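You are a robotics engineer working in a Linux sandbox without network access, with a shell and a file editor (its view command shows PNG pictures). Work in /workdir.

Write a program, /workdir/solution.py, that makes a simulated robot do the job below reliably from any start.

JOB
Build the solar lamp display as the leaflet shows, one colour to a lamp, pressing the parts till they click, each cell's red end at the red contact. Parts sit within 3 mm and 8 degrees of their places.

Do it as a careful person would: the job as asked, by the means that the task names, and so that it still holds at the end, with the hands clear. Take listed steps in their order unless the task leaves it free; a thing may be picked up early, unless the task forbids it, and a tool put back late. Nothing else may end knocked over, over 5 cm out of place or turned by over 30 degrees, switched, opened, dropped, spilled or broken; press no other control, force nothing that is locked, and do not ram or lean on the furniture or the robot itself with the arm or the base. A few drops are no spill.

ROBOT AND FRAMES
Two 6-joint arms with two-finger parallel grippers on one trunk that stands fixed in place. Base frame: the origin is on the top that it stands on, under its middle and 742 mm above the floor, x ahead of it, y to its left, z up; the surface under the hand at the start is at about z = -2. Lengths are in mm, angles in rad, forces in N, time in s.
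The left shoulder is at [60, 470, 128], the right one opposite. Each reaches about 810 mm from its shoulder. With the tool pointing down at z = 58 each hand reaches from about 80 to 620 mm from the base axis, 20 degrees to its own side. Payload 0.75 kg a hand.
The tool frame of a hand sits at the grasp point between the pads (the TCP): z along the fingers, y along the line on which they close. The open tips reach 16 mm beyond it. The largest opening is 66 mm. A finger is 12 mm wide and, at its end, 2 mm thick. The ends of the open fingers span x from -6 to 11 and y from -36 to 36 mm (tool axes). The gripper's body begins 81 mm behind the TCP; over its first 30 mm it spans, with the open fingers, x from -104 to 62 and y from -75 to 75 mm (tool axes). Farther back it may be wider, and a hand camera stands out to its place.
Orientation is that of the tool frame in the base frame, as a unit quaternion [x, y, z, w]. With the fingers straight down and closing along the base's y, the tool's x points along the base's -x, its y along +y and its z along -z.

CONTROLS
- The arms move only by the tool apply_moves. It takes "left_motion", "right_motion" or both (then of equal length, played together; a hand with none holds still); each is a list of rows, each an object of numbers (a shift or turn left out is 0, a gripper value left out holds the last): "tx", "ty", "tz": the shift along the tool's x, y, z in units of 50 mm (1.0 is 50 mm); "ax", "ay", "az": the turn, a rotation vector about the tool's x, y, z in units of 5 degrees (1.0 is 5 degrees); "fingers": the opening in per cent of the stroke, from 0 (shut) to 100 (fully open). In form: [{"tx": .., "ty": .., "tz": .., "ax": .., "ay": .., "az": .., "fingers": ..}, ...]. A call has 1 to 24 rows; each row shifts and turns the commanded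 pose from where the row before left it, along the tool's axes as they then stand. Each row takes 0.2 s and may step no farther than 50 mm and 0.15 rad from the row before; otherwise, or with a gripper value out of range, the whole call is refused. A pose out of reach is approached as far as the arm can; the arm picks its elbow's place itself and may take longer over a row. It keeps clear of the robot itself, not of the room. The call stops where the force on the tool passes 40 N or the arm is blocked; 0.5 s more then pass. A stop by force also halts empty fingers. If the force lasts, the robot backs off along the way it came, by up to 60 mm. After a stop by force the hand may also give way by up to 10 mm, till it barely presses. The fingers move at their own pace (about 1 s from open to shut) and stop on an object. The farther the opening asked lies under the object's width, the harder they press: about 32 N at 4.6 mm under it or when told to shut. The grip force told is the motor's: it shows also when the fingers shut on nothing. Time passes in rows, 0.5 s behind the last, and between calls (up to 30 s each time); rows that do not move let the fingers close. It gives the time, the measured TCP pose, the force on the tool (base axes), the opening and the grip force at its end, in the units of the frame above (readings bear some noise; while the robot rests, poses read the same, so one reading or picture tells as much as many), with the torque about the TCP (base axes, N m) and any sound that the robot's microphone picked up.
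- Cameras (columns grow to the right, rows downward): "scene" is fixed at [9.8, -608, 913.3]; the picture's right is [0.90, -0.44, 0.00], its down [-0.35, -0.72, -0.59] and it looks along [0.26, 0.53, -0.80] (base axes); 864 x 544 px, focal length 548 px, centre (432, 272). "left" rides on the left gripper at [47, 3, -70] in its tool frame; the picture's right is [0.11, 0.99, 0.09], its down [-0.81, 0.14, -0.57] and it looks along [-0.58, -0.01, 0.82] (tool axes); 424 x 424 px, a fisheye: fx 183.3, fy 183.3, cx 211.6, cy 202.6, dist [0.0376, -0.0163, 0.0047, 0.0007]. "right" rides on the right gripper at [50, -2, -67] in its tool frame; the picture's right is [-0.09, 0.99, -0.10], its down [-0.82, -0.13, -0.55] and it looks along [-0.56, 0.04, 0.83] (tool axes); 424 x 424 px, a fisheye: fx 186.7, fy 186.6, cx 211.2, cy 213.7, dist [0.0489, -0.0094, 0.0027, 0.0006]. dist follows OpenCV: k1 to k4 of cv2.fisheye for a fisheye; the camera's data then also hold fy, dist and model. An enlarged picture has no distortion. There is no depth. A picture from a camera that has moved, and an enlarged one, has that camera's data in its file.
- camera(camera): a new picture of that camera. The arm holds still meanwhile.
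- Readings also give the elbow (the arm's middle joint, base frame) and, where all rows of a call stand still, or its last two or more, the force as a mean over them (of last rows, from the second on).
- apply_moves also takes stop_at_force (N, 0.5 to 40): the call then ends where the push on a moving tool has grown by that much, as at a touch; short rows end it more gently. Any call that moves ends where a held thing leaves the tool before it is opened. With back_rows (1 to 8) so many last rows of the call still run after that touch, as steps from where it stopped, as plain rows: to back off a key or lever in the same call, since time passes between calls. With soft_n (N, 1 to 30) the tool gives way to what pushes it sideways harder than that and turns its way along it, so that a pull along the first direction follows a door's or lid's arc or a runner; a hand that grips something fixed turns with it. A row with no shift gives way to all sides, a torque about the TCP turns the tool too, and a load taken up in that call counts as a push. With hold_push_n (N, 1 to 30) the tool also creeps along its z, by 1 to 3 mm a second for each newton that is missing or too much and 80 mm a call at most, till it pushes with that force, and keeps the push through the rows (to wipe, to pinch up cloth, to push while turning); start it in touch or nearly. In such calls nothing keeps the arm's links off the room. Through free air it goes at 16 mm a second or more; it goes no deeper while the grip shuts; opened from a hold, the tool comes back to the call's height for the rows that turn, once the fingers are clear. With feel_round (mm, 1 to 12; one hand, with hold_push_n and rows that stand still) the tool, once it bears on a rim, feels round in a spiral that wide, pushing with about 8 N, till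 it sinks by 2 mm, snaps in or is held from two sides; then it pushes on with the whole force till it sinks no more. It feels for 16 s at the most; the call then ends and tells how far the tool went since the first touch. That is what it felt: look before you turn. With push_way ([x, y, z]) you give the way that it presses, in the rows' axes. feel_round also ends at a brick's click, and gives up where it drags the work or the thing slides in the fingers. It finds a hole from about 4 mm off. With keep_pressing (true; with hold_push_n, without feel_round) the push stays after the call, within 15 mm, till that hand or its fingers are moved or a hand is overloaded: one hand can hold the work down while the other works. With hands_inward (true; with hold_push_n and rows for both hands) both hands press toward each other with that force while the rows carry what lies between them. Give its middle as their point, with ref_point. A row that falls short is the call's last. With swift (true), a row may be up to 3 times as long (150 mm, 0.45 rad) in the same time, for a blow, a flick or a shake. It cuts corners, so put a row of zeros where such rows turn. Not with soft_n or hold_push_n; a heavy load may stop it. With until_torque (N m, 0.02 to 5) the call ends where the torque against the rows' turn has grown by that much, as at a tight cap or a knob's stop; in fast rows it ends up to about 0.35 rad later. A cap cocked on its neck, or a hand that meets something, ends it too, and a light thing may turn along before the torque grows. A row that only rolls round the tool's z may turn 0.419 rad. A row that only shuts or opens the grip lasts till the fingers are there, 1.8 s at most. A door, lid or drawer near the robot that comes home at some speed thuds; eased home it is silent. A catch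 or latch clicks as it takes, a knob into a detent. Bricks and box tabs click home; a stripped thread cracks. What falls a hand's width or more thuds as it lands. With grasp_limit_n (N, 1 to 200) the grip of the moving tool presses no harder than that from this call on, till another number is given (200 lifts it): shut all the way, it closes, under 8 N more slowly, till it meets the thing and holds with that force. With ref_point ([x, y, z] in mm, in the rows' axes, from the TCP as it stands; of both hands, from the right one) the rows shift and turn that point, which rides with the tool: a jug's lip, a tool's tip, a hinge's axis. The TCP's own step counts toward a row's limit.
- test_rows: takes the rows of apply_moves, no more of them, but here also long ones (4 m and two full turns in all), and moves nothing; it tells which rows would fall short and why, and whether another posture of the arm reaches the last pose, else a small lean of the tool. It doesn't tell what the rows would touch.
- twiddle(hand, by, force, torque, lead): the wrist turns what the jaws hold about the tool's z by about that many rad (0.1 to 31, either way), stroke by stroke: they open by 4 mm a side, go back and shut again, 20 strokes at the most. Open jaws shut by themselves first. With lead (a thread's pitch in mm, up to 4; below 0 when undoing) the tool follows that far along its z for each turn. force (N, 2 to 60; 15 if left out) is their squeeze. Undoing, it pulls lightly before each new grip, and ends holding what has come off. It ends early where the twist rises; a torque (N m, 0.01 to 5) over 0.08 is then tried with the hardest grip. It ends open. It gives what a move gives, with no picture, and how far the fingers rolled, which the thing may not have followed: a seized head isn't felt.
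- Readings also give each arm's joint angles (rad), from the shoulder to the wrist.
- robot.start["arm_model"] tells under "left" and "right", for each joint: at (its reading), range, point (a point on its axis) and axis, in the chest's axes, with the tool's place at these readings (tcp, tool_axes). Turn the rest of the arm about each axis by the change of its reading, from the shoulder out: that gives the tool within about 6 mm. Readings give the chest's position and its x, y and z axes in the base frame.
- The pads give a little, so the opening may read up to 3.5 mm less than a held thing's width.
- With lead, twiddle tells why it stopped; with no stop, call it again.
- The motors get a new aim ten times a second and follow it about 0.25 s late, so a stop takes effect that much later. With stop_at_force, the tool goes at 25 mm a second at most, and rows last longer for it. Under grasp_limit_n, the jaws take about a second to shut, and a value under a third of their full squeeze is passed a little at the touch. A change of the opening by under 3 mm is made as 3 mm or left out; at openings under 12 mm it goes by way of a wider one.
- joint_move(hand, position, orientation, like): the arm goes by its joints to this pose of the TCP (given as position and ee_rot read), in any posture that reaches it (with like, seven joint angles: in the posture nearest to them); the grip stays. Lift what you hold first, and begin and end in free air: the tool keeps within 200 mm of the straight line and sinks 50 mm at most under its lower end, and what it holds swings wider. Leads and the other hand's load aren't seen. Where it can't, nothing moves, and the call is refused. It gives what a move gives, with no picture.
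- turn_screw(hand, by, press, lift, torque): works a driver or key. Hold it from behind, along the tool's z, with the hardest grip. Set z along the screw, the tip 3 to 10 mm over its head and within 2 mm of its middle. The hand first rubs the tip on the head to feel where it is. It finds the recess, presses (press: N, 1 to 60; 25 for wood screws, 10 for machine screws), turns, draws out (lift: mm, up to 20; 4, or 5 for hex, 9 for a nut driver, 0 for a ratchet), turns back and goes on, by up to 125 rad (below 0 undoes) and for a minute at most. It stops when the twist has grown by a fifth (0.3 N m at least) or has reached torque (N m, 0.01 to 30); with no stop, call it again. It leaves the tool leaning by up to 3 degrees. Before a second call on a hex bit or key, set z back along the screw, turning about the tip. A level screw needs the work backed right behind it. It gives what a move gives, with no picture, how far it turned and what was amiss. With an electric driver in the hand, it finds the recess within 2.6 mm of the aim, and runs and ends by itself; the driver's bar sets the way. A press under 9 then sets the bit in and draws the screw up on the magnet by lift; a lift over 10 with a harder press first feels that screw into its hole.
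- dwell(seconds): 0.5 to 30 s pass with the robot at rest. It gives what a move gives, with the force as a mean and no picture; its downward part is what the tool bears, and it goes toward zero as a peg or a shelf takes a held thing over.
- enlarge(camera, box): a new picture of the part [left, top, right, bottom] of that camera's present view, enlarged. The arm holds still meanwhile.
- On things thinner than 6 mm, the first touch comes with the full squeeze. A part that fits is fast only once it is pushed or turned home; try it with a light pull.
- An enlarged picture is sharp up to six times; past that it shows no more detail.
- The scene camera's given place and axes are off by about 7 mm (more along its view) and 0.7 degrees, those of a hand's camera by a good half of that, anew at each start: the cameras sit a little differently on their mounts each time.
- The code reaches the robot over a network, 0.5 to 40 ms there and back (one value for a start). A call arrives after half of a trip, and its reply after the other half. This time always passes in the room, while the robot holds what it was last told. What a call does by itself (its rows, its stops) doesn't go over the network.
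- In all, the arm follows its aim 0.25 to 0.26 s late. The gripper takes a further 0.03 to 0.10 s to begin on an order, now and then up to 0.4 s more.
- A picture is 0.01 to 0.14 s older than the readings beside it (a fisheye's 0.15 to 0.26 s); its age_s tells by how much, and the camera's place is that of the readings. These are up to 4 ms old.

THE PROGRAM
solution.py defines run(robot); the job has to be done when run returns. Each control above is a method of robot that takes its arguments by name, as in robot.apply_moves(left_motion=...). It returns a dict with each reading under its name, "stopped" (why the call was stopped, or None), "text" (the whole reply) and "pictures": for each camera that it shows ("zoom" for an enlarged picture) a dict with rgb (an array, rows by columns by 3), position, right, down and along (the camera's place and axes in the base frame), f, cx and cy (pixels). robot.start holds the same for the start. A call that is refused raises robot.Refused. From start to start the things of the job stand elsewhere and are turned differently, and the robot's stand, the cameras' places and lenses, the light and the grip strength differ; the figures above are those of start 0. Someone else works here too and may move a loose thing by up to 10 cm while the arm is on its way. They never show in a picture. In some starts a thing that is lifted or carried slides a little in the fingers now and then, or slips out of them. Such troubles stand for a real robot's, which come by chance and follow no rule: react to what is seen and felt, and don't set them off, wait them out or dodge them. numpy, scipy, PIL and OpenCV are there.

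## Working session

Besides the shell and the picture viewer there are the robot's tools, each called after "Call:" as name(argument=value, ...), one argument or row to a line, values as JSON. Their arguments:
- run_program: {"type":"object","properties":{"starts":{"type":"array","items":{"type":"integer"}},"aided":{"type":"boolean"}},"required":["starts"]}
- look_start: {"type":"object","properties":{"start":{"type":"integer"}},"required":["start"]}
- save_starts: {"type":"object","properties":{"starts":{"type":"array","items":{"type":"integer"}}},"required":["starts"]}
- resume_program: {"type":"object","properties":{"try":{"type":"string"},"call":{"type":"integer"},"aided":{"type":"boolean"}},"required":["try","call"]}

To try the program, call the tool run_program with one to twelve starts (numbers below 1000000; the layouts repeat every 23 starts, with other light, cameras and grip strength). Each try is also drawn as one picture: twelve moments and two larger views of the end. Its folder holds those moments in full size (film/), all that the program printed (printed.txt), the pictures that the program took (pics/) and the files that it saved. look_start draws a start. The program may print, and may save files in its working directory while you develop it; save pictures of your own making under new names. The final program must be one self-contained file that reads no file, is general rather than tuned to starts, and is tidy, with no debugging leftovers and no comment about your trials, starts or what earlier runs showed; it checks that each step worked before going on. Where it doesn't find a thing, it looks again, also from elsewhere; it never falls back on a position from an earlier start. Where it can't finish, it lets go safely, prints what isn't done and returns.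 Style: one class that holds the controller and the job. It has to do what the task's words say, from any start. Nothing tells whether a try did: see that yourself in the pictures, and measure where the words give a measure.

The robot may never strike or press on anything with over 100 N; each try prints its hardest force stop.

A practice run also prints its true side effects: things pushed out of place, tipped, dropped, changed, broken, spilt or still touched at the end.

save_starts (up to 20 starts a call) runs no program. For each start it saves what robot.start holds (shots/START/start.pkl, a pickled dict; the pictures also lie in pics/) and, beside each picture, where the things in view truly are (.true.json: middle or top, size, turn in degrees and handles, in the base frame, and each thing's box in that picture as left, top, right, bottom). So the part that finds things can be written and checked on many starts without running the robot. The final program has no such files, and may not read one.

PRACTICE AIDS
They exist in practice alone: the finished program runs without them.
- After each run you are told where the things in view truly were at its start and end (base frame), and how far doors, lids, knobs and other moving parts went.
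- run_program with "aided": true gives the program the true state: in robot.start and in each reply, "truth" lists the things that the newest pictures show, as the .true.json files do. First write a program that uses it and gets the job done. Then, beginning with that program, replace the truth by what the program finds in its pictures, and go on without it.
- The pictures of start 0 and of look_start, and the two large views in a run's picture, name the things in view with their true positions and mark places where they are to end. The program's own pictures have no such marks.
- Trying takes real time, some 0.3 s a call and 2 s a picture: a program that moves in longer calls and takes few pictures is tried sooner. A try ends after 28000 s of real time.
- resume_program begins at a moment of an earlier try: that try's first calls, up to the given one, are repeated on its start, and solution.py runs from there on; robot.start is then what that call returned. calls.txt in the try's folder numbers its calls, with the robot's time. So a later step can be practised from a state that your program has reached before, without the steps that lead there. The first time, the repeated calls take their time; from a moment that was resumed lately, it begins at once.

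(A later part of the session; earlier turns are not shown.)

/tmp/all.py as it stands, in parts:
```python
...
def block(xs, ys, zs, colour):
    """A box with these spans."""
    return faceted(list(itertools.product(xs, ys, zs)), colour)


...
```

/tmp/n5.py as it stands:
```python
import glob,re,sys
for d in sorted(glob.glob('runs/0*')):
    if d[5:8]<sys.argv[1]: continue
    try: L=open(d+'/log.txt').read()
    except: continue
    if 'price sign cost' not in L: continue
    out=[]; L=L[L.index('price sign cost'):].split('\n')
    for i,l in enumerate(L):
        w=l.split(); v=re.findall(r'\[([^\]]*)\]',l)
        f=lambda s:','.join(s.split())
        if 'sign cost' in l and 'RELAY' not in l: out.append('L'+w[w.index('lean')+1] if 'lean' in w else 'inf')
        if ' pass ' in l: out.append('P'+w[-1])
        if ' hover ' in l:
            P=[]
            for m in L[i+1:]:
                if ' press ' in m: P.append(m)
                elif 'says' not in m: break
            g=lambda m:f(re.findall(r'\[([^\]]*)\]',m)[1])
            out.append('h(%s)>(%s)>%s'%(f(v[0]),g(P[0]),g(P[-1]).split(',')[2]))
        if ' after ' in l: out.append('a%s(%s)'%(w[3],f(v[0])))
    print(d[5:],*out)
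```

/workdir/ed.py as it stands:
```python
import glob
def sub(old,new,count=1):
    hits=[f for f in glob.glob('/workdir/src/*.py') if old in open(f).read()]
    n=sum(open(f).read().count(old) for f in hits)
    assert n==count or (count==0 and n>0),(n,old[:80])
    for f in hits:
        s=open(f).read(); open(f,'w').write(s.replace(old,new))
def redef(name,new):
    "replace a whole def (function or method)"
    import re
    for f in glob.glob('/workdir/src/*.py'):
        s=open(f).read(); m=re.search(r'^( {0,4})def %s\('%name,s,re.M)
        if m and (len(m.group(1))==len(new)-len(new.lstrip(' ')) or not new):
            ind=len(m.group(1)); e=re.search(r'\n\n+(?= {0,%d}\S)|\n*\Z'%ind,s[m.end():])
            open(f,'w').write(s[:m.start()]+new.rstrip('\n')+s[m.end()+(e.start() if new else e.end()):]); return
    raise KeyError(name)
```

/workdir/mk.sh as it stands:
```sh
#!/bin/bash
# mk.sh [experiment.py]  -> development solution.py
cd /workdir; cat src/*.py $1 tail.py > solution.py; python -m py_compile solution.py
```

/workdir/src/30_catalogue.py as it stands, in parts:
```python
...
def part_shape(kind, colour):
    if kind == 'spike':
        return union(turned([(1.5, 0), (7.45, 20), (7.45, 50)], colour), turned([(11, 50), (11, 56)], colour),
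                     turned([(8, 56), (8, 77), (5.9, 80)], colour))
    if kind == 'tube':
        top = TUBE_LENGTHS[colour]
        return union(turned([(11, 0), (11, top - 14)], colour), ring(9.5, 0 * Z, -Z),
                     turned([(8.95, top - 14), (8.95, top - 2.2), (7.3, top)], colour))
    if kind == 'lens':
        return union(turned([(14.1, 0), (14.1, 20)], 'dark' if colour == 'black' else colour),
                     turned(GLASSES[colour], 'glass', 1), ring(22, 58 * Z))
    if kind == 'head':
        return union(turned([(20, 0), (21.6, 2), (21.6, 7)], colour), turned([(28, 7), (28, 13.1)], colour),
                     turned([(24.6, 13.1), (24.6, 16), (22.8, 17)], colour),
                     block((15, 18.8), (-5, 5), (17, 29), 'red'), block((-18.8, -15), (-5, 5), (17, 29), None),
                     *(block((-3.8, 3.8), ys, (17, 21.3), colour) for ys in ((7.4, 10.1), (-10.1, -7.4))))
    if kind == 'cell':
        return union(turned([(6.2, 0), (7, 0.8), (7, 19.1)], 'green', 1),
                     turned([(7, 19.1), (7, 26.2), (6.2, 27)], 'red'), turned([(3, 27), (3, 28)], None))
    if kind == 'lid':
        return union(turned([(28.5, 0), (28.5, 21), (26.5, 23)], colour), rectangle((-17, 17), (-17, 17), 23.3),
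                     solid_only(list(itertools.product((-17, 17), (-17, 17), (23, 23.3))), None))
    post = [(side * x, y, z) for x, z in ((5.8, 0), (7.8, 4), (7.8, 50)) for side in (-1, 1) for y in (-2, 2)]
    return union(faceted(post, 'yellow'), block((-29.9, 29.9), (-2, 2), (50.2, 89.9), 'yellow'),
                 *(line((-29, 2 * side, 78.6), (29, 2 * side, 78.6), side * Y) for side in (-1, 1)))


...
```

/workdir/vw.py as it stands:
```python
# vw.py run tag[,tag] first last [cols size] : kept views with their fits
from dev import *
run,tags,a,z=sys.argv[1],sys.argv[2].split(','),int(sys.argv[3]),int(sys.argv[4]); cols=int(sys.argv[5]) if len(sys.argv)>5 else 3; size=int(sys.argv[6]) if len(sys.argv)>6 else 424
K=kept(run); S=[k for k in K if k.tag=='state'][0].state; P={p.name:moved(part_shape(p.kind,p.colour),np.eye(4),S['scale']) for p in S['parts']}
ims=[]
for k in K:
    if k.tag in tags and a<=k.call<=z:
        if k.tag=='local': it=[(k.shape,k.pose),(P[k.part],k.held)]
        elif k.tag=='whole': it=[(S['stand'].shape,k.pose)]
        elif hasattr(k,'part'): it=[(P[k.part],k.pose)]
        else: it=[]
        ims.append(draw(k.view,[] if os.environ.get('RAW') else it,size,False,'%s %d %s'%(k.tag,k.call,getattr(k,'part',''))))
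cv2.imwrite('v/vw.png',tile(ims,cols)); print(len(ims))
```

```bash
cd /workdir && export OPENBLAS_NUM_THREADS=1 && python - <<'EOF'
from ed import *
sub("((5.8, 0), (7.8, 4), (7.8, 50))","((6.1, 0), (7.8, 4), (7.8, 50))")
sub("block((-29.9, 29.9), (-2, 2), (50.2, 89.9), 'yellow')","block((-30.1, 30.1), (-2, 2), (50, 90.2), 'yellow')")
sub("78.6), (29, 2 * side, 78.6)","78.8), (29, 2 * side, 78.8)")
EOF
for s in 52 99 92 56 50; do echo == $s; grep -B5 -A4 "not where it was" runs/038_start$s/log.txt | grep -v "STATE\|TRUE\|after\|press" | cut -c1-150; done
```

```text
== 52
 434.1 #274    MOVED orange tube [95.0, 109.0, 8.0] [70.0, 108.0, 8.0] 90
 434.1 #275   flipped 0.0 0.0
 434.1 #275   see 0.01 0.0 [143.1 103.4   9.4] [-3.8 -0.7 -0.2] [ 0.  -0.  -0.6]
 434.1 #275   WRONG? white tube 0.0 0.0
 434.1 #275   WRONG? black tube 0.0 0.0
 435.3 #276 TROUBLE the orange tube is not where it was
 439.2 #280   rivals [('orange tube', 0.81), ('orange lid', 0.16), ('orange lens', 0.13)] [ 71.2 108.9  11.4]
 439.2 #280 orange tube cost 0.2 left lean -45 open 38 
 449.3 #284   flipped 0.52 0.79
 449.3 #284   see 0.8 0.79 [ 68.6 107.7  10.8] [-2.6 -1.2 -0.9] [0.3 0.4 0. ]
--
1313.6 #917 price sign cost 0.3 left lean -45 open 20 
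1327.4 #923   see 0.28 0.1 [388.2 162.1  51.4] [ 0.3 -1.4  1.3] [3.6 0.6 0.4]
1328.4 #924 TROUBLE the price sign is not where it was
1334.9 #928 rack [0.6 0.7 0.1 0.1 0.1 0.2 0.4 0.4 0.1 0.1 0.1 0.2] [365.6 246.2  11.1] [366.3 257.2  -2.4] [-0.2 -0.2  1.6]
1339.6 #932   rivals [('price sign', 0.71)] [391.6 159.5  49.8]
1339.6 #932 price sign cost 1.2 left lean -55 open 20 
1350.0 #937   see 0.78 0.63 [391.7 158.8  50.1] [ 0.4 -0.6  0.2] [ 0.  -0.3  0.7]
== 99
 473.5 #299    MOVED white tube [110.0, 258.0, 6.0] [76.0, 261.0, 6.0] 90
 474.3 #300    MOVED white tube [76.0, 261.0, 6.0] [17.0, 246.0, 6.0] 90
 475.3 #302   flipped 0.0 0.0
 475.3 #302   see 0.0 0.0 [106.  257.3   7.5] [ 0. -0. -0.] [ 0. -0.  0.]
 475.3 #302   WRONG? black tube 0.0 0.0
 476.4 #303 TROUBLE the white tube is not where it was
 480.1 #308   rivals [('white tube', 0.85), ('white lid', 0.14), ('black lens', 0.11)] [ 13.5 244.2   9.3]
 480.1 #308 white tube cost 0.2 left lean -55 open 38 
 491.4 #312   flipped 0.65 0.91
 491.4 #312   see 0.91 0.91 [ 11.8 243.6   7.8] [-1.8 -0.6 -2.4] [ 0.6  0.9 -0.2]
== 92
 603.1 #401 orange lens cost 0.0 right lean -25 open 66 
 619.7 #408   see 0.63 0.56 [ 433.2 -111.9   29.2] [ 2.7 -0.4  2.7] [-0.3  0.3  0.1]
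 628.4 #415   see 0.03 0.0 [ 434.4 -112.1   29.1] [ 1.1 -0.2 -0.1] [ 0.   0.2 -0. ]
 628.4 #415   WRONG? white lens 0.01 0.0
 628.4 #415   WRONG? black lens 0.0 0.0
 630.8 #416 TROUBLE the orange lens is not where it was
 634.9 #423   rivals [('orange lens', 0.63), ('black lens', 0.42), ('white lens', 0.4)] [486.4 -92.5  30.2]
 634.9 #423 orange lens cost 0.0 right lean -25 open 66 
 646.6 #427   see 0.59 0.53 [486.7 -92.6  29.1] [ 0.3 -0.1 -1.1] [ 0.1  0.1 -0.1]
 652.3 #432   see 0.59 0.54 [487.1 -92.6  28.7] [ 0.5  0.  -0.5] [ 0.  -0.2 -0. ]
== 56
 621.8 #416 orange lens cost 0.0 right lean -25 open 62 
 637.2 #422   see 0.69 0.59 [ 510.2 -178.1   23.3] [2.6 2.4 2.7] [ 0.2  0.1 -0. ]
 641.5 #426   see 0.02 0.0 [ 510.1 -178.4   22.9] [-0.1 -0.3 -0.4] [-0.  0.  0.]
 641.5 #426   WRONG? white lens 0.0 0.0
 641.5 #426   WRONG? black lens 0.0 0.0
 643.9 #427 TROUBLE the orange lens is not where it was
 649.4 #433   rivals [('orange lens', 0.46), ('black lens', 0.42), ('white lens', 0.37)] [ 463.8 -152.3   22.5]
 659.4 #436   rivals [('orange lens', 1.06), ('black lens', 0.5), ('white lens', 0.45)] [ 463.8 -152.3   22.5]
 659.4 #436 orange lens cost 0.0 right lean -25 open 62 
 667.8 #441   see 0.68 0.56 [ 462.7 -154.4   23. ] [-0.1 -3.1 -1.2] [-1.2  0.4  0. ]
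== 50
 741.5 #521 orange head cost 0.0 right lean -25 open 66 
 748.0 #525   see 0.64 0.63 [ 434.3 -201.7    8.3] [ 1.6 -2.4  0.5] [ 0.   0.5 -0.2]
 752.0 #529   see 0.01 0.0 [ 434.4 -201.7    8.3] [ 0.1 -0.  -0. ] [  -1.6   -0.2 -180. ]
 752.0 #529   WRONG? white head 0.0 0.0
 752.0 #529   WRONG? black head 0.0 0.0
 754.3 #530 TROUBLE the orange head is not where it was
 758.3 #535   rivals [('orange head', 0.68), ('orange lid', 0.34)] [ 411.2 -289.3    9.1]
 758.3 #535 orange head cost 0.0 right lean -25 open 66 
 765.8 #539   see 0.67 0.67 [ 411.9 -290.7    8.7] [ 0.7 -1.4 -0.3] [-0.1  0.4  0. ]
 774.4 #546   see 0.67 0.66 [ 412.2 -290.8    8.7] [ 0.3 -0.1 -0.1] [ 0.1 -0.1 -0.1]
```

```bash
cd /workdir && for s in 56 50; do echo == $s; grep -B9 -A12 "lens did not go" runs/038_start$s/log.txt | cut -c1-150; done; grep -B4 -A8 "cannot be taken" runs/038_start56/log.txt | cut -c1-150
```

```text
== 56
 774.4 #529   down [-1.1  0.1 -2.5]
 777.9 #532   gap 44.3 46.0 33.5 [1.  1.2 0.9]
 786.1 #536   held 0.46 [ 0.2 -0.   0.1] [ 0.   2.1 -0.1]
 786.1 #538   seat 0.68 0.67 239 [-2.3  0.9  0.8] [-0.3  0.6  0.6] [0.1 0.2 0.4]
 791.8 #543   held 0.46 [-0.  -0.1  0.3] [ 0.1  0.4 -0.1]
 791.8 #545   seat 0.65 0.65 215 [-2.7  1.   1.4] [-0.2  0.4  0.6] [ 0.3  0.6 -0.2]
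 802.0 #551   hover [-0.9  0.2  7.9]
 803.5 #552   press 0 False [1.7, 8.9, 7.0] [-0.7  2.5  7.3]
 804.9 #553   press 6 False [-0.2, 0.3, 9.4] [-1.4  0.9  7.1]
 806.2 #554 TROUBLE the black lens did not go into its seat
 811.8 #558   held 0.49 [ 0.2 -0.3  0.9] [ 0.1  1.5 -0.2]
 811.8 #560   seat 0.62 0.68 238 [-2.5  0.8  1.6] [-0.2  0.5  0.5] [0.2 0.4 0. ]
 820.5 #567   held 0.47 [-0.1  0.   0.5] [ 0.   0.7 -0.3]
 820.5 #569   seat 0.58 0.67 215 [-2.5  1.   1.2] [-0.1  0.6  0.6] [ 0.3  0.5 -0. ]
 820.5 #569   hover [ 0.8 -0.4  7.1]
 822.6 #570   press 0 False [2.9, 11.6, 1.5] [ 1.  -0.2  3.7]
 823.5 #571   press 6 False [2.2, 9.3, 5.4] [-0.3 -1.7 -4.2]
 824.5 #572   press 0 False [-1.1, -7.5, 2.5] [ 0.  -1.2  2. ]
 825.4 #573   press 6 False [-0.6, 0.2, 8.5] [0.2 0.3 0.5]
 826.3 #574   press 12 False [0.6, 5.6, 10.7] [ 0.  -0.3  0.4]
 827.3 #575   press 18 True [2.1, 7.7, 18.3] [ 0.2 -1.4 -0.6]
 834.0 #582   after 0.56 [-0.7 -0.6  0.9] [ 0.2 -0.2  0.1]
== 50
 600.8 #400   down [-1.1 -1.1 -0.3]
 602.4 #401   gap 49.0 50.0 32.8 [-0.7  0.  -1. ]
 609.5 #405   held 0.59 [-0.   0.1 -0.3] [-0.3  0.1  0.1]
 609.5 #407   seat 0.59 0.64 160 [ 0.3  0.2 -0.5] [-0.  -0.2 -0.3] [ 0.1 -0.3  1.9]
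 613.5 #411   held 0.59 [ 0.  0. -0.] [-0.  0.  0.]
 613.5 #413   seat 0.6 0.72 125 [ 0.2  0.1 -0.3] [ 0.  -0.1 -0.3] [ 0.  -0.5  2.4]
 613.5 #413   hover [0.8 0.6 8.4]
 615.5 #414   press 0 False [1.0, 2.7, 9.4] [0.2 4.7 7.4]
 616.8 #415   press 6 False [3.9, 6.7, 13.2] [-0.1  4.9  7.2]
 617.9 #416 TROUBLE the orange lens did not go into its seat
 623.9 #420   held 0.57 [ 0.7 -0.3 -0.2] [ 0.5  2.5 -0.3]
 623.9 #422   seat 0.64 0.69 178 [0.5 0.1 0.3] [-0.1 -0.1 -0.2] [ 0.3 -0.2  1.4]
 629.4 #427   held 0.56 [ 0.1 -0.1 -0.1] [ 0.1  0.1 -0. ]
 629.4 #429   seat 0.67 0.79 119 [0.5 0.3 0.6] [-0.2 -0.1 -0.3] [ 0.6 -0.4  1.9]
 629.4 #429   hover [ 0.1 -0.7  6.9]
 631.4 #430   press 0 False [1.5, 0.4, 3.7] [ 0.1 -0.   0. ]
 632.5 #431   press 0 False [5.0, 4.0, 2.5] [0.6 0.1 2.2]
 633.5 #432   press 6 False [5.8, 4.1, 11.3] [ 0.4 -0.1  1.3]
 634.4 #433   press 12 False [4.4, 5.2, 16.6] [ 0.4 -0.3  1.3]
 635.3 #434   press 18 True [1.0, -0.4, 19.3] [ 0.5 -0.9  0.2]
 641.9 #441   after 0.62 [ 0.4 -0.4  0.6] [-0.6  0.2  0. ]
 641.9 #441 STATE orange lens
1163.5 #813   press 12 True [-4.7, 5.1, 10.0] [-0.3  0.4 -1. ]
1168.9 #818   after 0.69 [ 0.2 -0.5 -0.2] [-1.1 -0.2  0.3]
1168.9 #818 STATE white cell
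1168.9 #818 black cell cost inf
1168.9 #818 TROUBLE the black cell cannot be taken as it seems to lie
1173.3 #822 rack [0.4 0.2 0.1 0.1 0.1 0.4 0.4 0.1 0.1 0.1 0.1 0.7] [367.4 429.8   9. ] [372.5 423.5  -5.3] [-0.  -0.  -6.4]
1178.1 #828   rivals [('black cell', 0.54)] [410.6 438.6   6.7]
1178.1 #828 black cell cost 10.4 left lean 0 open 42 RELAY [191.2 -46.4   0.4]
1187.3 #832   see 0.64 0.6 [410.6 439.1   6.6] [-0.1  0.6 -0.1] [ 0.1 -0.1 -0.3]
1191.4 #836   see 0.67 0.6 [410.6 438.9   6.5] [ 0.  -0.2 -0.1] [-0. -0. -0.]
1192.9 #837   down [1.  1.  1.4]
1195.9 #840    MOVED price sign [382.0, 333.0, 47.0] [380.0, 332.0, 47.0] 3
1195.9 #840   gap 24.7 25.8 33.6 [-0.2  0.3 -1.2]
```

```bash
cd /workdir && ./mk.sh && cp -r src /tmp/src_044
```

```text
(no output)
```

Call:
run_program(
  starts=[46,51,53,54,55,57,71,72],
  aided=true,
)

```text
start 46: the program ran to its end; ended at 1365 s after 939 calls; force stops 0; side effects: none; picture: runs/044_start46/film.png
truly, at the start (base frame, mm): lamp display stand middle [273.0, 41.0, 28.0], turned -91.0 degrees; price sign middle [303.0, 313.0, 53.0], turned -2.0 degrees; black lamp spike middle [391.0, 90.0, 9.0], turned -46.0 degrees; black lamp tube middle [328.0, 384.0, 59.0], turned -12.0 degrees; black lamp lens middle [531.0, -300.0, 28.0], turned 98.0 degrees; black lamp head middle [493.0, -377.0, 13.0], turned -159.0 degrees; rechargeable cell middle [204.0, 454.0, 14.0], turned 94.0 degrees; black lamp lid middle [285.0, -464.0, 10.0], turned 173.0 degrees; white lamp spike middle [411.0, 493.0, 10.0], turned -56.0 degrees; white lamp tube middle [452.0, 270.0, 10.0], turned 50.0 degrees; white lamp lens middle [381.0, 3.0, 28.0], turned -98.0 degrees; white lamp head middle [28.0,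 -330.0, 13.0], turned 35.0 degrees; rechargeable cell middle [233.0, 326.0, 14.0], turned -36.0 degrees; white lamp lid middle [381.0, -222.0, 10.0], turned -132.0 degrees; orange lamp spike middle [196.0, 355.0, 16.0], turned -83.0 degrees; orange lamp tube middle [369.0, 200.0, 10.0], turned -84.0 degrees
truly, at the end (base frame, mm): lamp display stand middle [273.0, 41.0, 28.0], turned -91.0 degrees; price sign middle [272.0, -99.0, 74.0], turned 89.0 degrees; black lamp spike middle [274.0, 171.0, 48.0], turned 22.0 degrees; black lamp tube middle [274.0, 171.0, 117.0], turned -36.0 degrees; black lamp lens middle [274.0, 171.0, 185.0], turned 70.0 degrees; black lamp head middle [274.0, 171.0, 223.0], turned -91.0 degrees; rechargeable cell middle [274.0, 171.0, 233.0], turned -91.0 degrees; black lamp lid middle [274.0, 171.0, 233.0], turned 89.0 degrees; white lamp spike middle [273.0, 77.0, 48.0], turned 171.0 degrees; white lamp tube middle [273.0, 77.0, 108.0], turned 29.0 degrees; white lamp lens middle [273.0, 77.0, 166.0], turned -110.0 degrees; white lamp head middle [273.0, 77.0, 204.0], turned -91.0 degrees; rechargeable cell middle [273.0, 77.0, 215.0], turned -90.0 degrees; white lamp lid middle [273.0, 77.0, 215.0], turned 90.0 degrees; orange lamp spike middle [272.0, -16.0, 48.0], turned -115.0 degrees; orange lamp tube middle [272.0, -16.0, 98.0], turned 164.0 degrees
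The display is built.

start 51: the program ran to its end; ended at 1199 s after 892 calls; force stops 0; side effects: none; picture: runs/044_start51/film.png
truly, at the start (base frame, mm): lamp display stand middle [348.0, 32.0, 22.0], turned -171.0 degrees; price sign middle [373.0, 233.0, 45.0], turned -3.0 degrees; black lamp spike middle [456.0, 417.0, 8.0], turned -23.0 degrees; black lamp tube middle [389.0, 273.0, 50.0], turned -124.0 degrees; black lamp lens middle [199.0, -436.0, 22.0], turned 166.0 degrees; black lamp head middle [347.0, -290.0, 7.0], turned -121.0 degrees; rechargeable cell middle [159.0, 316.0, 0.0], turned -1.0 degrees; black lamp lid middle [98.0, -106.0, 4.0], turned -67.0 degrees; white lamp spike middle [508.0, 282.0, 3.0], turned 44.0 degrees; white lamp tube middle [603.0, 305.0, 4.0], turned -124.0 degrees; white lamp lens middle [481.0, -165.0, 22.0], turned 37.0 degrees; white lamp head middle [166.0, -289.0, 7.0], turned 100.0 degrees; rechargeable cell middle [97.0, 194.0, 0.0], turned -50.0 degrees; white lamp lid middle [234.0, -240.0, 4.0], turned 152.0 degrees; orange lamp spike middle [420.0, 163.0, 3.0], turned 52.0 degrees; orange lamp tube middle [79.0, 285.0, 4.0], turned -118.0 degrees
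truly, at the end (base frame, mm): lamp display stand middle [348.0, 32.0, 22.0], turned -171.0 degrees; price sign middle [216.0, 10.0, 65.0], turned 9.0 degrees; black lamp tube middle [469.0, 52.0, 106.0], turned -94.0 degrees; black lamp lens middle [469.0, 52.0, 170.0], turned 70.0 degrees; black lamp head middle [469.0, 52.0, 206.0], turned -172.0 degrees; black lamp lid middle [469.0, 52.0, 217.0], turned -171.0 degrees; white lamp tube middle [382.0, 37.0, 97.0], turned 53.0 degrees; white lamp lens middle [382.0, 37.0, 152.0], turned -13.0 degrees; white lamp head middle [382.0, 37.0, 189.0], turned -171.0 degrees; white lamp lid middle [382.0, 37.0, 199.0], turned 9.0 degrees; orange lamp spike middle [294.0, 23.0, 41.0], turned 81.0 degrees; orange lamp tube middle [294.0, 23.0, 88.0], turned 53.0 degrees; orange lamp lens middle [294.0, 23.0, 135.0], turned -124.0 degrees; orange lamp head middle [294.0, 23.0, 171.0], turned -171.0 degrees; orange lamp lid middle [294.0, 23.0, 181.0], turned -170.0 degrees; lamp parts rack middle [357.0, 325.0, 23.0], turned -93.0 degrees
The display is built.

start 53: the program ran to its end; ended at 1342 s after 927 calls; force stops 0; side effects: none; picture: runs/044_start53/film.png
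truly, at the start (base frame, mm): lamp display stand middle [310.0, -24.0, 24.0], turned 1.0 degrees; price sign middle [319.0, 179.0, 48.0], turned 1.0 degrees; black lamp spike middle [305.0, 96.0, 5.0], turned -177.0 degrees; black lamp tube middle [364.0, 209.0, 53.0], turned 24.0 degrees; black lamp lens middle [479.0, -328.0, 24.0], turned 123.0 degrees; black lamp head middle [333.0, -542.0, 10.0], turned -149.0 degrees; rechargeable cell middle [236.0, 331.0, 10.0], turned -113.0 degrees; black lamp lid middle [187.0, -201.0, 7.0], turned 11.0 degrees; white lamp spike middle [408.0, 155.0, 5.0], turned 3.0 degrees; white lamp tube middle [110.0, 258.0, 6.0], turned 84.0 degrees; white lamp lens middle [382.0, -307.0, 24.0], turned 57.0 degrees; white lamp head middle [602.0, -321.0, 10.0], turned -157.0 degrees; rechargeable cell middle [168.0, 250.0, 2.0], turned -68.0 degrees; white lamp lid middle [370.0, -227.0, 7.0], turned 116.0 degrees; orange lamp spike middle [443.0, 294.0, 5.0], turned 155.0 degrees; orange lamp tube middle [489.0, 141.0, 6.0], turned 93.0 degrees
truly, at the end (base frame, mm): lamp display stand middle [310.0, -24.0, 24.0], turned 1.0 degrees; price sign middle [447.0, -23.0, 69.0], turned 0.0 degrees; black lamp tube middle [184.0, -25.0, 110.0], turned 28.0 degrees; black lamp lens middle [184.0, -25.0, 176.0], turned -166.0 degrees; black lamp head middle [184.0, -25.0, 213.0], turned 1.0 degrees; black lamp lid middle [184.0, -25.0, 223.0], turned -180.0 degrees; white lamp spike middle [275.0, -24.0, 44.0], turned 122.0 degrees; white lamp tube middle [275.0, -24.0, 101.0], turned 147.0 degrees; white lamp lens middle [275.0, -24.0, 158.0], turned 75.0 degrees; white lamp head middle [275.0, -24.0, 195.0], turned 1.0 degrees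; white lamp lid middle [275.0, -24.0, 205.0], turned 1.0 degrees; orange lamp spike middle [366.0, -23.0, 44.0], turned 48.0 degrees; orange lamp tube middle [366.0, -23.0, 92.0], turned 150.0 degrees; orange lamp lens middle [366.0, -23.0, 140.0], turned 114.0 degrees; orange lamp head middle [366.0, -23.0, 177.0], turned 1.0 degrees; orange lamp lid middle [366.0, -23.0, 187.0], turned -179.0 degrees
Trying again: the white tube is not where it was.
The display is built.

start 54: the program ran to its end; ended at 1463 s after 1006 calls; force stops 0; side effects: none; picture: runs/044_start54/film.png
truly, at the start (base frame, mm): lamp display stand middle [268.0, 137.0, 21.0], turned -13.0 degrees; price sign middle [420.0, 333.0, 46.0], turned -5.0 degrees; black lamp spike middle [525.0, 531.0, 4.0], turned 3.0 degrees; black lamp tube middle [466.0, 362.0, 51.0], turned -157.0 degrees; black lamp lens middle [415.0, -218.0, 21.0], turned -34.0 degrees; black lamp head middle [508.0, -134.0, 5.0], turned -122.0 degrees; rechargeable cell middle [262.0, 533.0, -3.0], turned -89.0 degrees; black lamp lid middle [264.0, -475.0, 2.0], turned 110.0 degrees; white lamp spike middle [302.0, 470.0, 4.0], turned -134.0 degrees; white lamp tube middle [635.0, 414.0, 2.0], turned 51.0 degrees; white lamp lens middle [86.0, -87.0, 21.0], turned -160.0 degrees; white lamp head middle [487.0, 37.0, 5.0], turned -30.0 degrees; rechargeable cell middle [188.0, 273.0, -3.0], turned 42.0 degrees; white lamp lid middle [564.0, -194.0, 2.0], turned 142.0 degrees; orange lamp spike middle [480.0, 597.0, 0.0], turned 67.0 degrees; orange lamp tube middle [251.0, 286.0, 2.0], turned -77.0 degrees
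truly, at the end (base frame, mm): lamp display stand middle [268.0, 137.0, 21.0], turned -13.0 degrees; price sign middle [406.0, 105.0, 67.0], turned 167.0 degrees; black lamp tube middle [141.0, 168.0, 110.0], turned -156.0 degrees; black lamp lens middle [141.0, 168.0, 179.0], turned -33.0 degrees; black lamp head middle [141.0, 168.0, 217.0], turned -14.0 degrees; black lamp lid middle [141.0, 168.0, 228.0], turned -14.0 degrees; white lamp tube middle [233.0, 146.0, 101.0], turned 75.0 degrees; white lamp lens middle [233.0, 146.0, 160.0], turned 133.0 degrees; white lamp head middle [233.0, 146.0, 198.0], turned -14.0 degrees; white lamp lid middle [233.0, 146.0, 209.0], turned 167.0 degrees; orange lamp spike middle [325.0, 124.0, 41.0], turned -95.0 degrees; orange lamp tube middle [325.0, 124.0, 91.0], turned 48.0 degrees; orange lamp lens middle [325.0, 124.0, 141.0], turned 138.0 degrees; orange lamp head middle [325.0, 124.0, 180.0], turned -14.0 degrees; orange lamp lid middle [325.0, 124.0, 190.0], turned 167.0 degrees; lamp parts rack middle [407.0, 408.0, 22.0], turned -96.0 degrees
Trying again: the orange lens is not where it was.
Trying again: the fingers did not get round the white lens.
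Trying again: the seat of the price sign was not seen.
Trying again: the seat of the price sign was not seen.
Trying again: the seat of the price sign was not seen.
Trying again: the seat of the price sign was not seen.
Trying again: the seat of the price sign was not seen.
Trying again: the seat of the price sign was not seen.
The display is built.

start 55: the program ran to its end; ended at 1407 s after 989 calls; force stops 0; side effects: none; picture: runs/044_start55/film.png
truly, at the start (base frame, mm): lamp display stand middle [321.0, -6.0, 28.0], turned -96.0 degrees; price sign middle [428.0, 227.0, 51.0], turned -2.0 degrees; black lamp spike middle [370.0, 472.0, 9.0], turned 100.0 degrees; black lamp tube middle [465.0, 302.0, 56.0], turned 91.0 degrees; black lamp lens middle [103.0, -319.0, 28.0], turned 37.0 degrees; black lamp head middle [477.0, -341.0, 14.0], turned 155.0 degrees; rechargeable cell middle [322.0, 469.0, 7.0], turned 164.0 degrees; black lamp lid middle [257.0, -556.0, 11.0], turned -133.0 degrees; white lamp spike middle [195.0, 149.0, 9.0], turned 177.0 degrees; white lamp tube middle [105.0, 184.0, 11.0], turned 62.0 degrees; white lamp lens middle [474.0, -99.0, 28.0], turned -165.0 degrees; white lamp head middle [152.0, -183.0, 14.0], turned -120.0 degrees; rechargeable cell middle [274.0, 323.0, 7.0], turned 101.0 degrees; white lamp lid middle [407.0, -486.0, 11.0], turned -92.0 degrees; orange lamp spike middle [207.0, 368.0, 9.0], turned 121.0 degrees; orange lamp tube middle [407.0, 450.0, 11.0], turned 4.0 degrees
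truly, at the end (base frame, mm): lamp display stand middle [321.0, -6.0, 28.0], turned -96.0 degrees; price sign middle [308.0, -135.0, 70.0], turned -96.0 degrees; black lamp tube middle [334.0, 114.0, 110.0], turned 62.0 degrees; black lamp lens middle [334.0, 114.0, 173.0], turned -70.0 degrees; black lamp head middle [334.0, 114.0, 208.0], turned -96.0 degrees; black lamp lid middle [334.0, 114.0, 218.0], turned 84.0 degrees; white lamp tube middle [325.0, 27.0, 102.0], turned 170.0 degrees; white lamp lens middle [325.0, 27.0, 156.0], turned -168.0 degrees; white lamp head middle [325.0, 27.0, 191.0], turned -95.0 degrees; rechargeable cell middle [325.0, 27.0, 200.0], turned -96.0 degrees; white lamp lid middle [325.0, 27.0, 201.0], turned 84.0 degrees; orange lamp spike middle [316.0, -59.0, 46.0], turned 175.0 degrees; orange lamp tube middle [316.0, -59.0, 93.0], turned 54.0 degrees; orange lamp lens middle [316.0, -59.0, 138.0], turned -66.0 degrees; orange lamp head middle [316.0, -59.0, 174.0], turned -96.0 degrees; rechargeable cell middle [334.0, 114.0, 217.0], turned -96.0 degrees
Trying again: the orange tube cannot be taken as it seems to lie.
The display is built.

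start 57: the program ran to its end; ended at 1355 s after 941 calls; force stops 0; side effects: none; picture: runs/044_start57/film.png
truly, at the start (base frame, mm): lamp display stand middle [305.0, -135.0, 22.0], turned -90.0 degrees; price sign middle [388.0, 137.0, 46.0], turned -6.0 degrees; black lamp spike middle [592.0, 118.0, 3.0], turned -177.0 degrees; black lamp tube middle [433.0, 187.0, 51.0], turned 0.0 degrees; black lamp lens middle [139.0, -618.0, 22.0], turned 154.0 degrees; black lamp head middle [280.0, -538.0, 8.0], turned 146.0 degrees; rechargeable cell middle [344.0, 380.0, 0.0], turned 116.0 degrees; black lamp lid middle [419.0, -177.0, 5.0], turned -175.0 degrees; white lamp spike middle [451.0, 402.0, 3.0], turned 114.0 degrees; white lamp tube middle [551.0, 192.0, 4.0], turned -24.0 degrees; white lamp lens middle [465.0, -595.0, 22.0], turned 81.0 degrees; white lamp head middle [206.0, -58.0, 8.0], turned 87.0 degrees; rechargeable cell middle [151.0, 329.0, 0.0], turned -166.0 degrees; white lamp lid middle [471.0, -262.0, 5.0], turned 38.0 degrees; orange lamp spike middle [535.0, 278.0, 3.0], turned 136.0 degrees; orange lamp tube middle [531.0, -122.0, 4.0], turned 8.0 degrees
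truly, at the end (base frame, mm): lamp display stand middle [305.0, -135.0, 22.0], turned -90.0 degrees; price sign middle [305.0, -268.0, 65.0], turned -90.0 degrees; black lamp tube middle [306.0, -11.0, 106.0], turned -17.0 degrees; black lamp lens middle [306.0, -11.0, 171.0], turned 2.0 degrees; black lamp head middle [306.0, -11.0, 207.0], turned -90.0 degrees; rechargeable cell middle [306.0, -11.0, 217.0], turned -91.0 degrees; black lamp lid middle [306.0, -11.0, 217.0], turned 90.0 degrees; white lamp tube middle [305.0, -100.0, 97.0], turned -17.0 degrees; white lamp lens middle [305.0, -100.0, 153.0], turned 107.0 degrees; white lamp head middle [305.0, -100.0, 189.0], turned -90.0 degrees; rechargeable cell middle [305.0, -100.0, 199.0], turned -90.0 degrees; white lamp lid middle [305.0, -100.0, 199.0], turned -90.0 degrees; orange lamp spike middle [305.0, -189.0, 41.0], turned 149.0 degrees; orange lamp tube middle [305.0, -189.0, 88.0], turned -177.0 degrees; orange lamp lens middle [305.0, -189.0, 135.0], turned -91.0 degrees; orange lamp head middle [305.0, -189.0, 171.0], turned -90.0 degrees
The display is built.

start 71: the program ran to its end; ended at 1396 s after 964 calls; force stops 0; side effects: none; picture: runs/044_start71/film.png
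truly, at the start (base frame, mm): lamp display stand middle [339.0, -58.0, 27.0], turned -83.0 degrees; price sign middle [378.0, 186.0, 53.0], turned 9.0 degrees; black lamp spike middle [442.0, 409.0, 6.0], turned 24.0 degrees; black lamp tube middle [411.0, 251.0, 58.0], turned -173.0 degrees; black lamp lens middle [419.0, -528.0, 27.0], turned 62.0 degrees; black lamp head middle [676.0, -425.0, 12.0], turned 13.0 degrees; rechargeable cell middle [191.0, 356.0, 3.0], turned 32.0 degrees; black lamp lid middle [515.0, -6.0, 8.0], turned -23.0 degrees; white lamp spike middle [446.0, 57.0, 7.0], turned -94.0 degrees; white lamp tube middle [500.0, 160.0, 8.0], turned 61.0 degrees; white lamp lens middle [545.0, -187.0, 27.0], turned 151.0 degrees; white lamp head middle [346.0, -342.0, 12.0], turned 1.0 degrees; rechargeable cell middle [252.0, 315.0, 12.0], turned 94.0 degrees; white lamp lid middle [482.0, -412.0, 8.0], turned -91.0 degrees; orange lamp spike middle [195.0, 303.0, 6.0], turned 3.0 degrees; orange lamp tube middle [260.0, 243.0, 16.0], turned -149.0 degrees
truly, at the end (base frame, mm): lamp display stand middle [339.0, -58.0, 27.0], turned -83.0 degrees; price sign middle [356.0, -202.0, 75.0], turned -83.0 degrees; black lamp spike middle [323.0, 75.0, 48.0], turned -42.0 degrees; black lamp tube middle [323.0, 75.0, 119.0], turned 157.0 degrees; black lamp lens middle [323.0, 75.0, 189.0], turned 173.0 degrees; black lamp head middle [323.0, 75.0, 229.0], turned -83.0 degrees; black lamp lid middle [323.0, 75.0, 240.0], turned -83.0 degrees; white lamp spike middle [335.0, -21.0, 48.0], turned 36.0 degrees; white lamp tube middle [335.0, -21.0, 109.0], turned 53.0 degrees; white lamp lens middle [335.0, -21.0, 170.0], turned -176.0 degrees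; white lamp head middle [335.0, -21.0, 209.0], turned -83.0 degrees; white lamp lid middle [335.0, -21.0, 220.0], turned 97.0 degrees; orange lamp spike middle [346.0, -117.0, 48.0], turned 146.0 degrees; orange lamp tube middle [346.0, -117.0, 100.0], turned 173.0 degrees; orange lamp lens middle [346.0, -117.0, 150.0], turned -153.0 degrees; orange lamp head middle [346.0, -117.0, 190.0], turned -83.0 degrees
Trying again: the black head is not where it was.
The display is built.

start 72: the program ran to its end; ended at 1306 s after 904 calls; force stops 0; side effects: none; picture: runs/044_start72/film.png
truly, at the start (base frame, mm): lamp display stand middle [315.0, -35.0, 21.0], turned -27.0 degrees; price sign middle [393.0, 154.0, 44.0], turned 4.0 degrees; black lamp spike middle [222.0, 291.0, 2.0], turned 83.0 degrees; black lamp tube middle [431.0, 210.0, 48.0], turned -44.0 degrees; black lamp lens middle [391.0, -277.0, 21.0], turned -154.0 degrees; black lamp head middle [451.0, -344.0, 7.0], turned 149.0 degrees; rechargeable cell middle [250.0, 356.0, -1.0], turned -92.0 degrees; black lamp lid middle [247.0, -539.0, 4.0], turned 73.0 degrees; white lamp spike middle [519.0, 136.0, 2.0], turned 111.0 degrees; white lamp tube middle [536.0, 251.0, 3.0], turned 21.0 degrees; white lamp lens middle [214.0, -330.0, 21.0], turned -16.0 degrees; white lamp head middle [177.0, -636.0, 7.0], turned 99.0 degrees; rechargeable cell middle [313.0, 291.0, 7.0], turned 146.0 degrees; white lamp lid middle [138.0, -354.0, 4.0], turned 94.0 degrees; orange lamp spike middle [181.0, 136.0, 2.0], turned -156.0 degrees; orange lamp tube middle [230.0, 197.0, 3.0], turned 85.0 degrees
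truly, at the end (base frame, mm): lamp display stand middle [315.0, -35.0, 21.0], turned -27.0 degrees; price sign middle [431.0, -92.0, 63.0], turned -27.0 degrees; black lamp tube middle [208.0, 19.0, 103.0], turned -55.0 degrees; black lamp lens middle [208.0, 19.0, 165.0], turned -144.0 degrees; black lamp head middle [208.0, 19.0, 200.0], turned -26.0 degrees; rechargeable cell middle [285.0, -20.0, 192.0], turned -27.0 degrees; black lamp lid middle [208.0, 19.0, 210.0], turned -26.0 degrees; white lamp tube middle [285.0, -20.0, 94.0], turned 33.0 degrees; white lamp lens middle [285.0, -20.0, 148.0], turned -46.0 degrees; white lamp head middle [285.0, -20.0, 183.0], turned -27.0 degrees; rechargeable cell middle [208.0, 19.0, 210.0], turned -25.0 degrees; white lamp lid middle [285.0, -20.0, 193.0], turned 153.0 degrees; orange lamp spike middle [362.0, -59.0, 39.0], turned 48.0 degrees; orange lamp tube middle [362.0, -59.0, 85.0], turned 172.0 degrees; orange lamp lens middle [362.0, -59.0, 131.0], turned -119.0 degrees; orange lamp head middle [362.0, -59.0, 166.0], turned -27.0 degrees
The display is built.
```

```bash
cd /workdir && python sm.py 044 | sed -E 's/#[0-9]+ [a-z]+ c[0-2]\.[0-9] [lr]-?[0-9]+ p[0-9]+ a0\.[5-9][0-9]?; ?//g' | cut -c1-900; python /tmp/n5.py 044 | cut -c1-200
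```

```text
== 044_start46 1364.9 #939 real 1227 cpu 143
surveyed 255.0 #144
 #144 ospike c7.2 l-75 p18 a0.79; #221 bspike c8.6 l-95 RELAY #279 otube c4.6 l-65 p18 a0.69; #616 ocell c0.9 l-100 p12! PUSH p18 a0.68; #663 wcell c4.4 l-100 p6 a0.65; #702 bcell c10.9 l0 RELAY #723 bcell c0.0 l90 p12! PUSH p6 a0.7; #874 psign c5.2 l35 RELAY p12! a0.74;
== 044_start51 1199.2 #892 real 1043 cpu 107
surveyed 258.8 #142
 #142 ospike c3.3 l-75 p18 a0.85; #260 otube c0.0 l-55 
  #271 MOVED orange tube [79.0, 285.0, 4.0] [77.0, 286.0, 4.0] 90
 p12 a0.8; #294 wtube c3.3 l-75 p18 a0.71; #600 ocell c0.3 l-80 p12! PUSH p6 a0.72; #642 wcell c1.2 l-90 
  #674 MOVED white lens [382.0, 37.0, 152.0] [381.0, 40.0, 153.0] 2
  #674 MOVED white head [382.0, 37.0, 189.0] [380.0, 41.0, 189.0] 2
 p12! PUSH 
  #675 MOVED white lens [381.0, 40.0, 153.0] [382.0, 37.0, 152.0] 0
  #675 MOVED white head [380.0, 41.0, 189.0] [382.0, 37.0, 189.0] 0
 p6 a0.74; #685 bcell c2.3 l-70 
  #718 MOVED black lens [469.0, 52.0, 170.0] [468.0, 54.0, 170.0] 2
  #718 MOVED black head [469.0, 52.0, 206.0] [467.0, 55.0, 206.0] 2
 p12! PUSH 
  #719 MOVED black lens [468.0, 54.0, 170.0] [469.0, 52.0, 170.0] 0
  #719 MOVED black head [467.0, 55.0, 206.0] [469.0, 52.0, 206.0] 0
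 p6 a0.71; 
   986.8 #730   TRUE black cell [0.8 0.2 2.1] -1 13
 #846 psign c0.1 l-35 p12! a0.78;
== 044_start53 1341.7 #927 real 1185 cpu 137
surveyed 276.7 #149
 #190 wspike c8.3 l-75 p24 a0.79; #312 wtube c0.0 l-55 
  #315 MOVED white tube [111.0, 257.0, 6.0] [124.0, 205.0, 6.0] 90
  #318 TROUBLE the white tube is not where it was
 #475 blens c0.0 r-25 
  #486 MOVED black lens [479.0, -328.0, 24.0] [478.0, -330.0, 24.0] 0
 p24 a0.68; #590 bhead c0.0 r-25 
  #605 MOVED black head [333.0, -542.0, 10.0] [331.0, -542.0, 10.0] 0
 p18 a0.64; 
   971.3 #669   TRUE orange cell [0.6 0.  2.4] -3 8
 #669 wcell c3.6 l130 p12! PUSH p30 a0.73; #714 bcell c6.5 l-60 
  #748 MOVED black tube [184.0, -25.0, 110.0] [184.0, -23.0, 111.0] 2
  #748 MOVED black lens [184.0, -25.0, 176.0] [184.0, -21.0, 176.0] 2
  #748 MOVED black head [184.0, -25.0, 213.0] [184.0, -20.0, 213.0] 2
 p12! PUSH 
  #749 MOVED black tube [184.0, -23.0, 111.0] [184.0, -25.0, 110.0] 0
 p12 a0.68; #877 psign c7.9 l-55 p12! a0.77;
== 044_start54 1462.7 #1006 real 1338 cpu 159
surveyed 263.0 #150
 #189 wspike c7.2 l-85 RELAY #323 wtube c3.3 l-85 p18 a0.67; #394 olens c0.6 r-45 
  #402 TROUBLE the orange lens is not where it was
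 #446 wlens c0.1 l-25 
  #462 TROUBLE the fingers did not get round the white lens
 #581 whead c2.3 r-45 
  #613 MOVED white lens [233.0, 146.0, 160.0] [232.0, 144.0, 160.0] 1
  #615 MOVED white lens [232.0, 144.0, 160.0] [233.0, 146.0, 160.0] 0
 p24 a0.65; #657 ocell c0.0 l-90 p12! PUSH p12 a0.69; #734 bcell c0.3 l-80 p12! PUSH p6 a0.7; #814 wlid c0.7 r-45 
  #827 MOVED white lid [564.0, -194.0, 2.0] [566.0, -194.0, 2.0] 0
 p18 a0.83; #854 blid c1.2 r-45 
  #890 MOVED black head [141.0, 168.0, 217.0] [141.0, 166.0, 217.0] 0
  #892 MOVED black head [141.0, 166.0, 217.0] [141.0, 168.0, 217.0] 0
 p18 a0.65; #897 psign c2.0 l-15 
  #925 follow stand 0.63 [-0.8 -2.1 -0.1]
  #925 TROUBLE the seat of the price sign was not seen
  #934 follow stand 0.53 [-1.1 1.1 1.4]
  #934 TROUBLE the seat of the price sign was not seen
  #943 follow stand 0.59 [ 1.5 -1.1 0.4]
  #952 follow stand 0.57 [ 0.2 -0.9 0.2]
 p12! a0.73;
== 044_start55 1407.4 #989 real 1272 cpu 130
surveyed 265.6 #147
 #265 otube cinf  
  #265 TROUBLE the orange tube cannot be taken as it seems to lie
 #276 otube c5.3 l-45 p24 a0.75; #598 bhead c0.6 r-45 
  #639 MOVED black lens [334.0, 114.0, 173.0] [333.0, 112.0, 173.0] 1
  #641 MOVED black lens [333.0, 112.0, 173.0] [334.0, 114.0, 173.0] 0
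 p18 a0.59; #646 ocell c1.3 l110 p12! PUSH p18 a0.74; #696 wcell c0.2 l100 p12! PUSH p6 a0.74; #741 bcell c0.0 l90 p12! PUSH p12 a0.79; #861 blid c0.7 r-45 p24 a0.41; #908 psign c5.1 l65 RELAY p12! a0.87;
== 044_start57 1354.6 #941 real 1222 cpu 132
surveyed 252.4 #147
 #147 ospike c3.9 l-75 p24 a0.77; #187 wspike c0.0 l-55 
  #200 MOVED white spike [451.0, 402.0, 3.0] [449.0, 401.0, 3.0] 83
 p24 a0.84; #226 bspike c9.6 l-105 RELAY #287 otube c5.1 r-95 p24 a0.74; #638 ocell c2.1 r-70 p12! PUSH p6 a0.67; #683 wcell c4.5 l120 p6 a0.67; #720 bcell c1.5 l100 
  #752 MOVED black head [306.0, -11.0, 207.0] [304.0, -10.0, 207.0] 1
  #753 MOVED black head [304.0, -10.0, 207.0] [306.0, -11.0, 207.0] 2
 p12 a0.62; 
  1076.9 #757   TRUE black cell [-0.7  1.   3.1] -1 10
 #874 psign c5.0 l55 RELAY p12! a0.75;
== 044_start71 1396.5 #964 real 1260 cpu 146
surveyed 271.3 #152
 #191 wspike c8.4 l-75 RELAY #285 otube c3.4 l-75 p18 a0.77; #582 bhead c5.2 r-35 RELAY #610 bhead c0.0 l-25 
  #615 MOVED black head [181.0, 122.0, 12.0] [191.0, 134.0, 12.0] 0
  #616 MOVED black head [191.0, 134.0, 12.0] [219.0, 167.0, 12.0] 0
  #618 TROUBLE the black head is not where it was
 #659 ocell c1.9 r-110 p12! PUSH p12 a0.69; #707 wcell c2.4 l110 
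  #724 MOVED orange lens [463.0, -281.0, 27.0] [346.0, -117.0, 150.0] 0
  #724 MOVED orange head [222.0, -504.0, 12.0] [346.0, -117.0, 190.0] 0
 p12! PUSH p12 a0.69; #750 bcell c3.9 l100 p6 a0.72; 
  1125.5 #785   TRUE black cell [0.4 0.3 2.1] 0 20
 #900 psign c5.3 l65 RELAY p12! a0.87;
== 044_start72 1305.7 #904 real 1195 cpu 123
surveyed 283.6 #155
 #194 wspike c7.1 l-75 p18 a0.79; #271 otube c0.3 l-55 
  #282 MOVED orange tube [230.0, 197.0, 3.0] [227.0, 198.0, 3.0] 90
 p18 a0.7; #603 ocell c1.9 l110 p12! PUSH p12 a0.73; #693 bcell c4.4 l70 
  #726 MOVED black lens [208.0, 19.0, 165.0] [208.0, 21.0, 165.0] 1
  #726 MOVED black head [208.0, 19.0, 200.0] [208.0, 22.0, 200.0] 2
 p12! PUSH 
  #727 MOVED black lens [208.0, 21.0, 165.0] [208.0, 19.0, 165.0] 0
  #727 MOVED black head [208.0, 22.0, 200.0] [208.0, 19.0, 200.0] 0
 p6 a0.66; #848 psign c6.3 l55 RELAY p12! a0.88;
044_start46 P-35 h(0.1,0.2,7.8)>(0.,-0.4,-0.1)>1.5 a0.74(0.3,0.7,0.3)
044_start51 L-35 h(0.1,0.2,7.6)>(0.1,0.2,0.6)>-0.9 a0.78(0.6,0.3,-0.7)
044_start53 L-55 h(2.9,1.5,8.1)>(-0.4,-0.8,0.2)>-0.1 a0.77(1.,-1.8,-0.4)
044_start54 L-15 h(-0.,0.2,11.7)>(-0.6,-0.9,1.3)>1.1 a0.73(-1.,0.5,0.4)
044_start55 P-35 h(1.8,-0.2,8.1)>(-0.7,0.1,0.4)>1.5 a0.87(0.6,0.8,0.6)
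044_start57 P-35 h(0.1,0.1,6.9)>(0.,-0.5,-0.)>1.4 a0.75(-0.2,0.9,0.2)
044_start71 P-35 h(0.2,-0.1,8.5)>(0.5,-0.,0.5)>2.5 a0.87(0.1,0.6,1.)
044_start72 P-15 h(0.2,0.4,8.5)>(-0.,-0.3,-0.3)>1.8 a0.88(-0.1,0.6,0.6)
```

```bash
cd /workdir && awk '/price sign cost/{f=1} f' runs/044_start54/log.txt | cut -c1-150 | head -50; python vw.py 044_start54 whole,local 915 1000 4 400
```

```text
1262.9 #897 price sign cost 2.0 left lean -15 open 20 
1278.0 #903   see 0.85 0.76 [419.6 339.6  44.5] [-1.3 -6.7  1.3] [-2.4  0.3  1.2]
1281.9 #907   see 0.84 0.77 [419.6 339.7  44.4] [ 0.2 -0.1 -0.1] [-0.1 -0.1 -0.1]
1283.6 #908   down [-0.2 -0.   1.1]
1284.8 #909   gap 2.9 4.2 33.1 [-0.2 -0.  -0.1]
1298.9 #914   held 0.49 [ 0.4  0.  -1.1] [0.2 1.3 0.3]
1298.9 #916   seat 0.64 0.92 19 [-0.2  0.9  2. ] [-0.   0.  -0.1] [ 0.3  0.1 -0.3]
1303.6 #920   held 0.49 [-0.1 -0.  -0.2] [ 0.   0.1 -0. ]
1303.6 #922   seat 0.63 0.0 0 [-0.2  0.9  1.7] [-0.  -0.3  0. ] [0. 0. 0.]
1310.1 #925   follow stand 0.63 [-0.8 -2.1 -0.1]
1310.1 #925 TROUBLE the seat of the price sign was not seen
1320.5 #929   held 0.51 [-0.   0.   0.3] [-0.  -0.2  0. ]
1320.5 #931   seat 0.61 0.0 0 [0.7 2.7 0.8] [0.2 0.1 0.1] [0. 0. 0.]
1328.9 #934   follow stand 0.53 [-1.1  1.1  1.4]
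1328.9 #934 TROUBLE the seat of the price sign was not seen
1340.1 #938   held 0.5 [ 0.1 -0.  -0. ] [-0.   0.1  0.1]
1340.1 #940   seat 0.64 0.0 0 [1.3 1.6 2.3] [ 0.1  0.  -0.1] [0. 0. 0.]
1346.8 #943   follow stand 0.59 [ 1.5 -1.1  0.4]
1346.8 #943 TROUBLE the seat of the price sign was not seen
1357.1 #947   held 0.5 [-0.1 -0.   0. ] [ 0.  -0.1 -0. ]
1357.1 #949   seat 0.63 0.0 0 [0.8 2.7 2.3] [ 0.1 -0.1  0. ] [0. 0. 0.]
1364.7 #952   follow stand 0.57 [ 0.2 -0.9  0.2]
1364.7 #952 TROUBLE the seat of the price sign was not seen
1377.8 #957   held 0.49 [-0. -0.  0.] [ 0.  -0.1  0. ]
1377.8 #959   seat 0.61 0.0 0 [0.3 3.8 0.8] [ 0.2 -0.   0.2] [0. 0. 0.]
1389.1 #963   follow stand 0.59 [-1.2  1.3  1.1]
1389.1 #963 TROUBLE the seat of the price sign was not seen
1402.3 #968   held 0.5 [-0.1 -0.  -0. ] [-0. -0. -0.]
1402.3 #970   seat 0.62 0.0 0 [1.1 2.6 2.1] [ 0.1 -0.1  0.2] [0. 0. 0.]
1411.6 #974   follow stand 0.55 [1.  0.1 1.4]
1411.6 #974 TROUBLE the seat of the price sign was not seen
1423.1 #978   held 0.48 [ 0.  0. -0.] [-0.  0.  0.]
1423.1 #980   seat 0.63 0.92 17 [0.5 2.5 2.3] [ 0.1 -0.   0.2] [0.1 0.3 0. ]
1438.6 #991   held 0.49 [ 0.  -0.  -0.1] [ 0.   0.3 -0.1]
1438.6 #993   seat 0.61 0.9 17 [ 0.4  2.1 -0.9] [0.1 0.  0.4] [0.2 1.  0. ]
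1438.6 #993   hover [-0.   0.2 11.7]
1441.2 #994   press 0 False [0.0, 0.1, 2.9] [-0.6 -0.9  1.3]
1443.3 #995   press 0 False [3.4, -3.5, 7.2] [-0.1 -0.1  1.4]
1444.4 #996   press 6 False [6.5, -6.2, 5.1] [-0.5  0.3  1.3]
1445.4 #997   press 12 False [-7.5, 7.3, 10.2] [-0.4  0.3  1.1]
1451.9 #1004   after 0.73 [-1.   0.5  0.4] [-1.  -0.2 -0.2]
1451.9 #1004   TRUE price sign [-0.1 -0.1  0.2] -180 0
1451.9 #1004 STATE price sign
1462.7 #1006 real 1338 cpu 159
18
```

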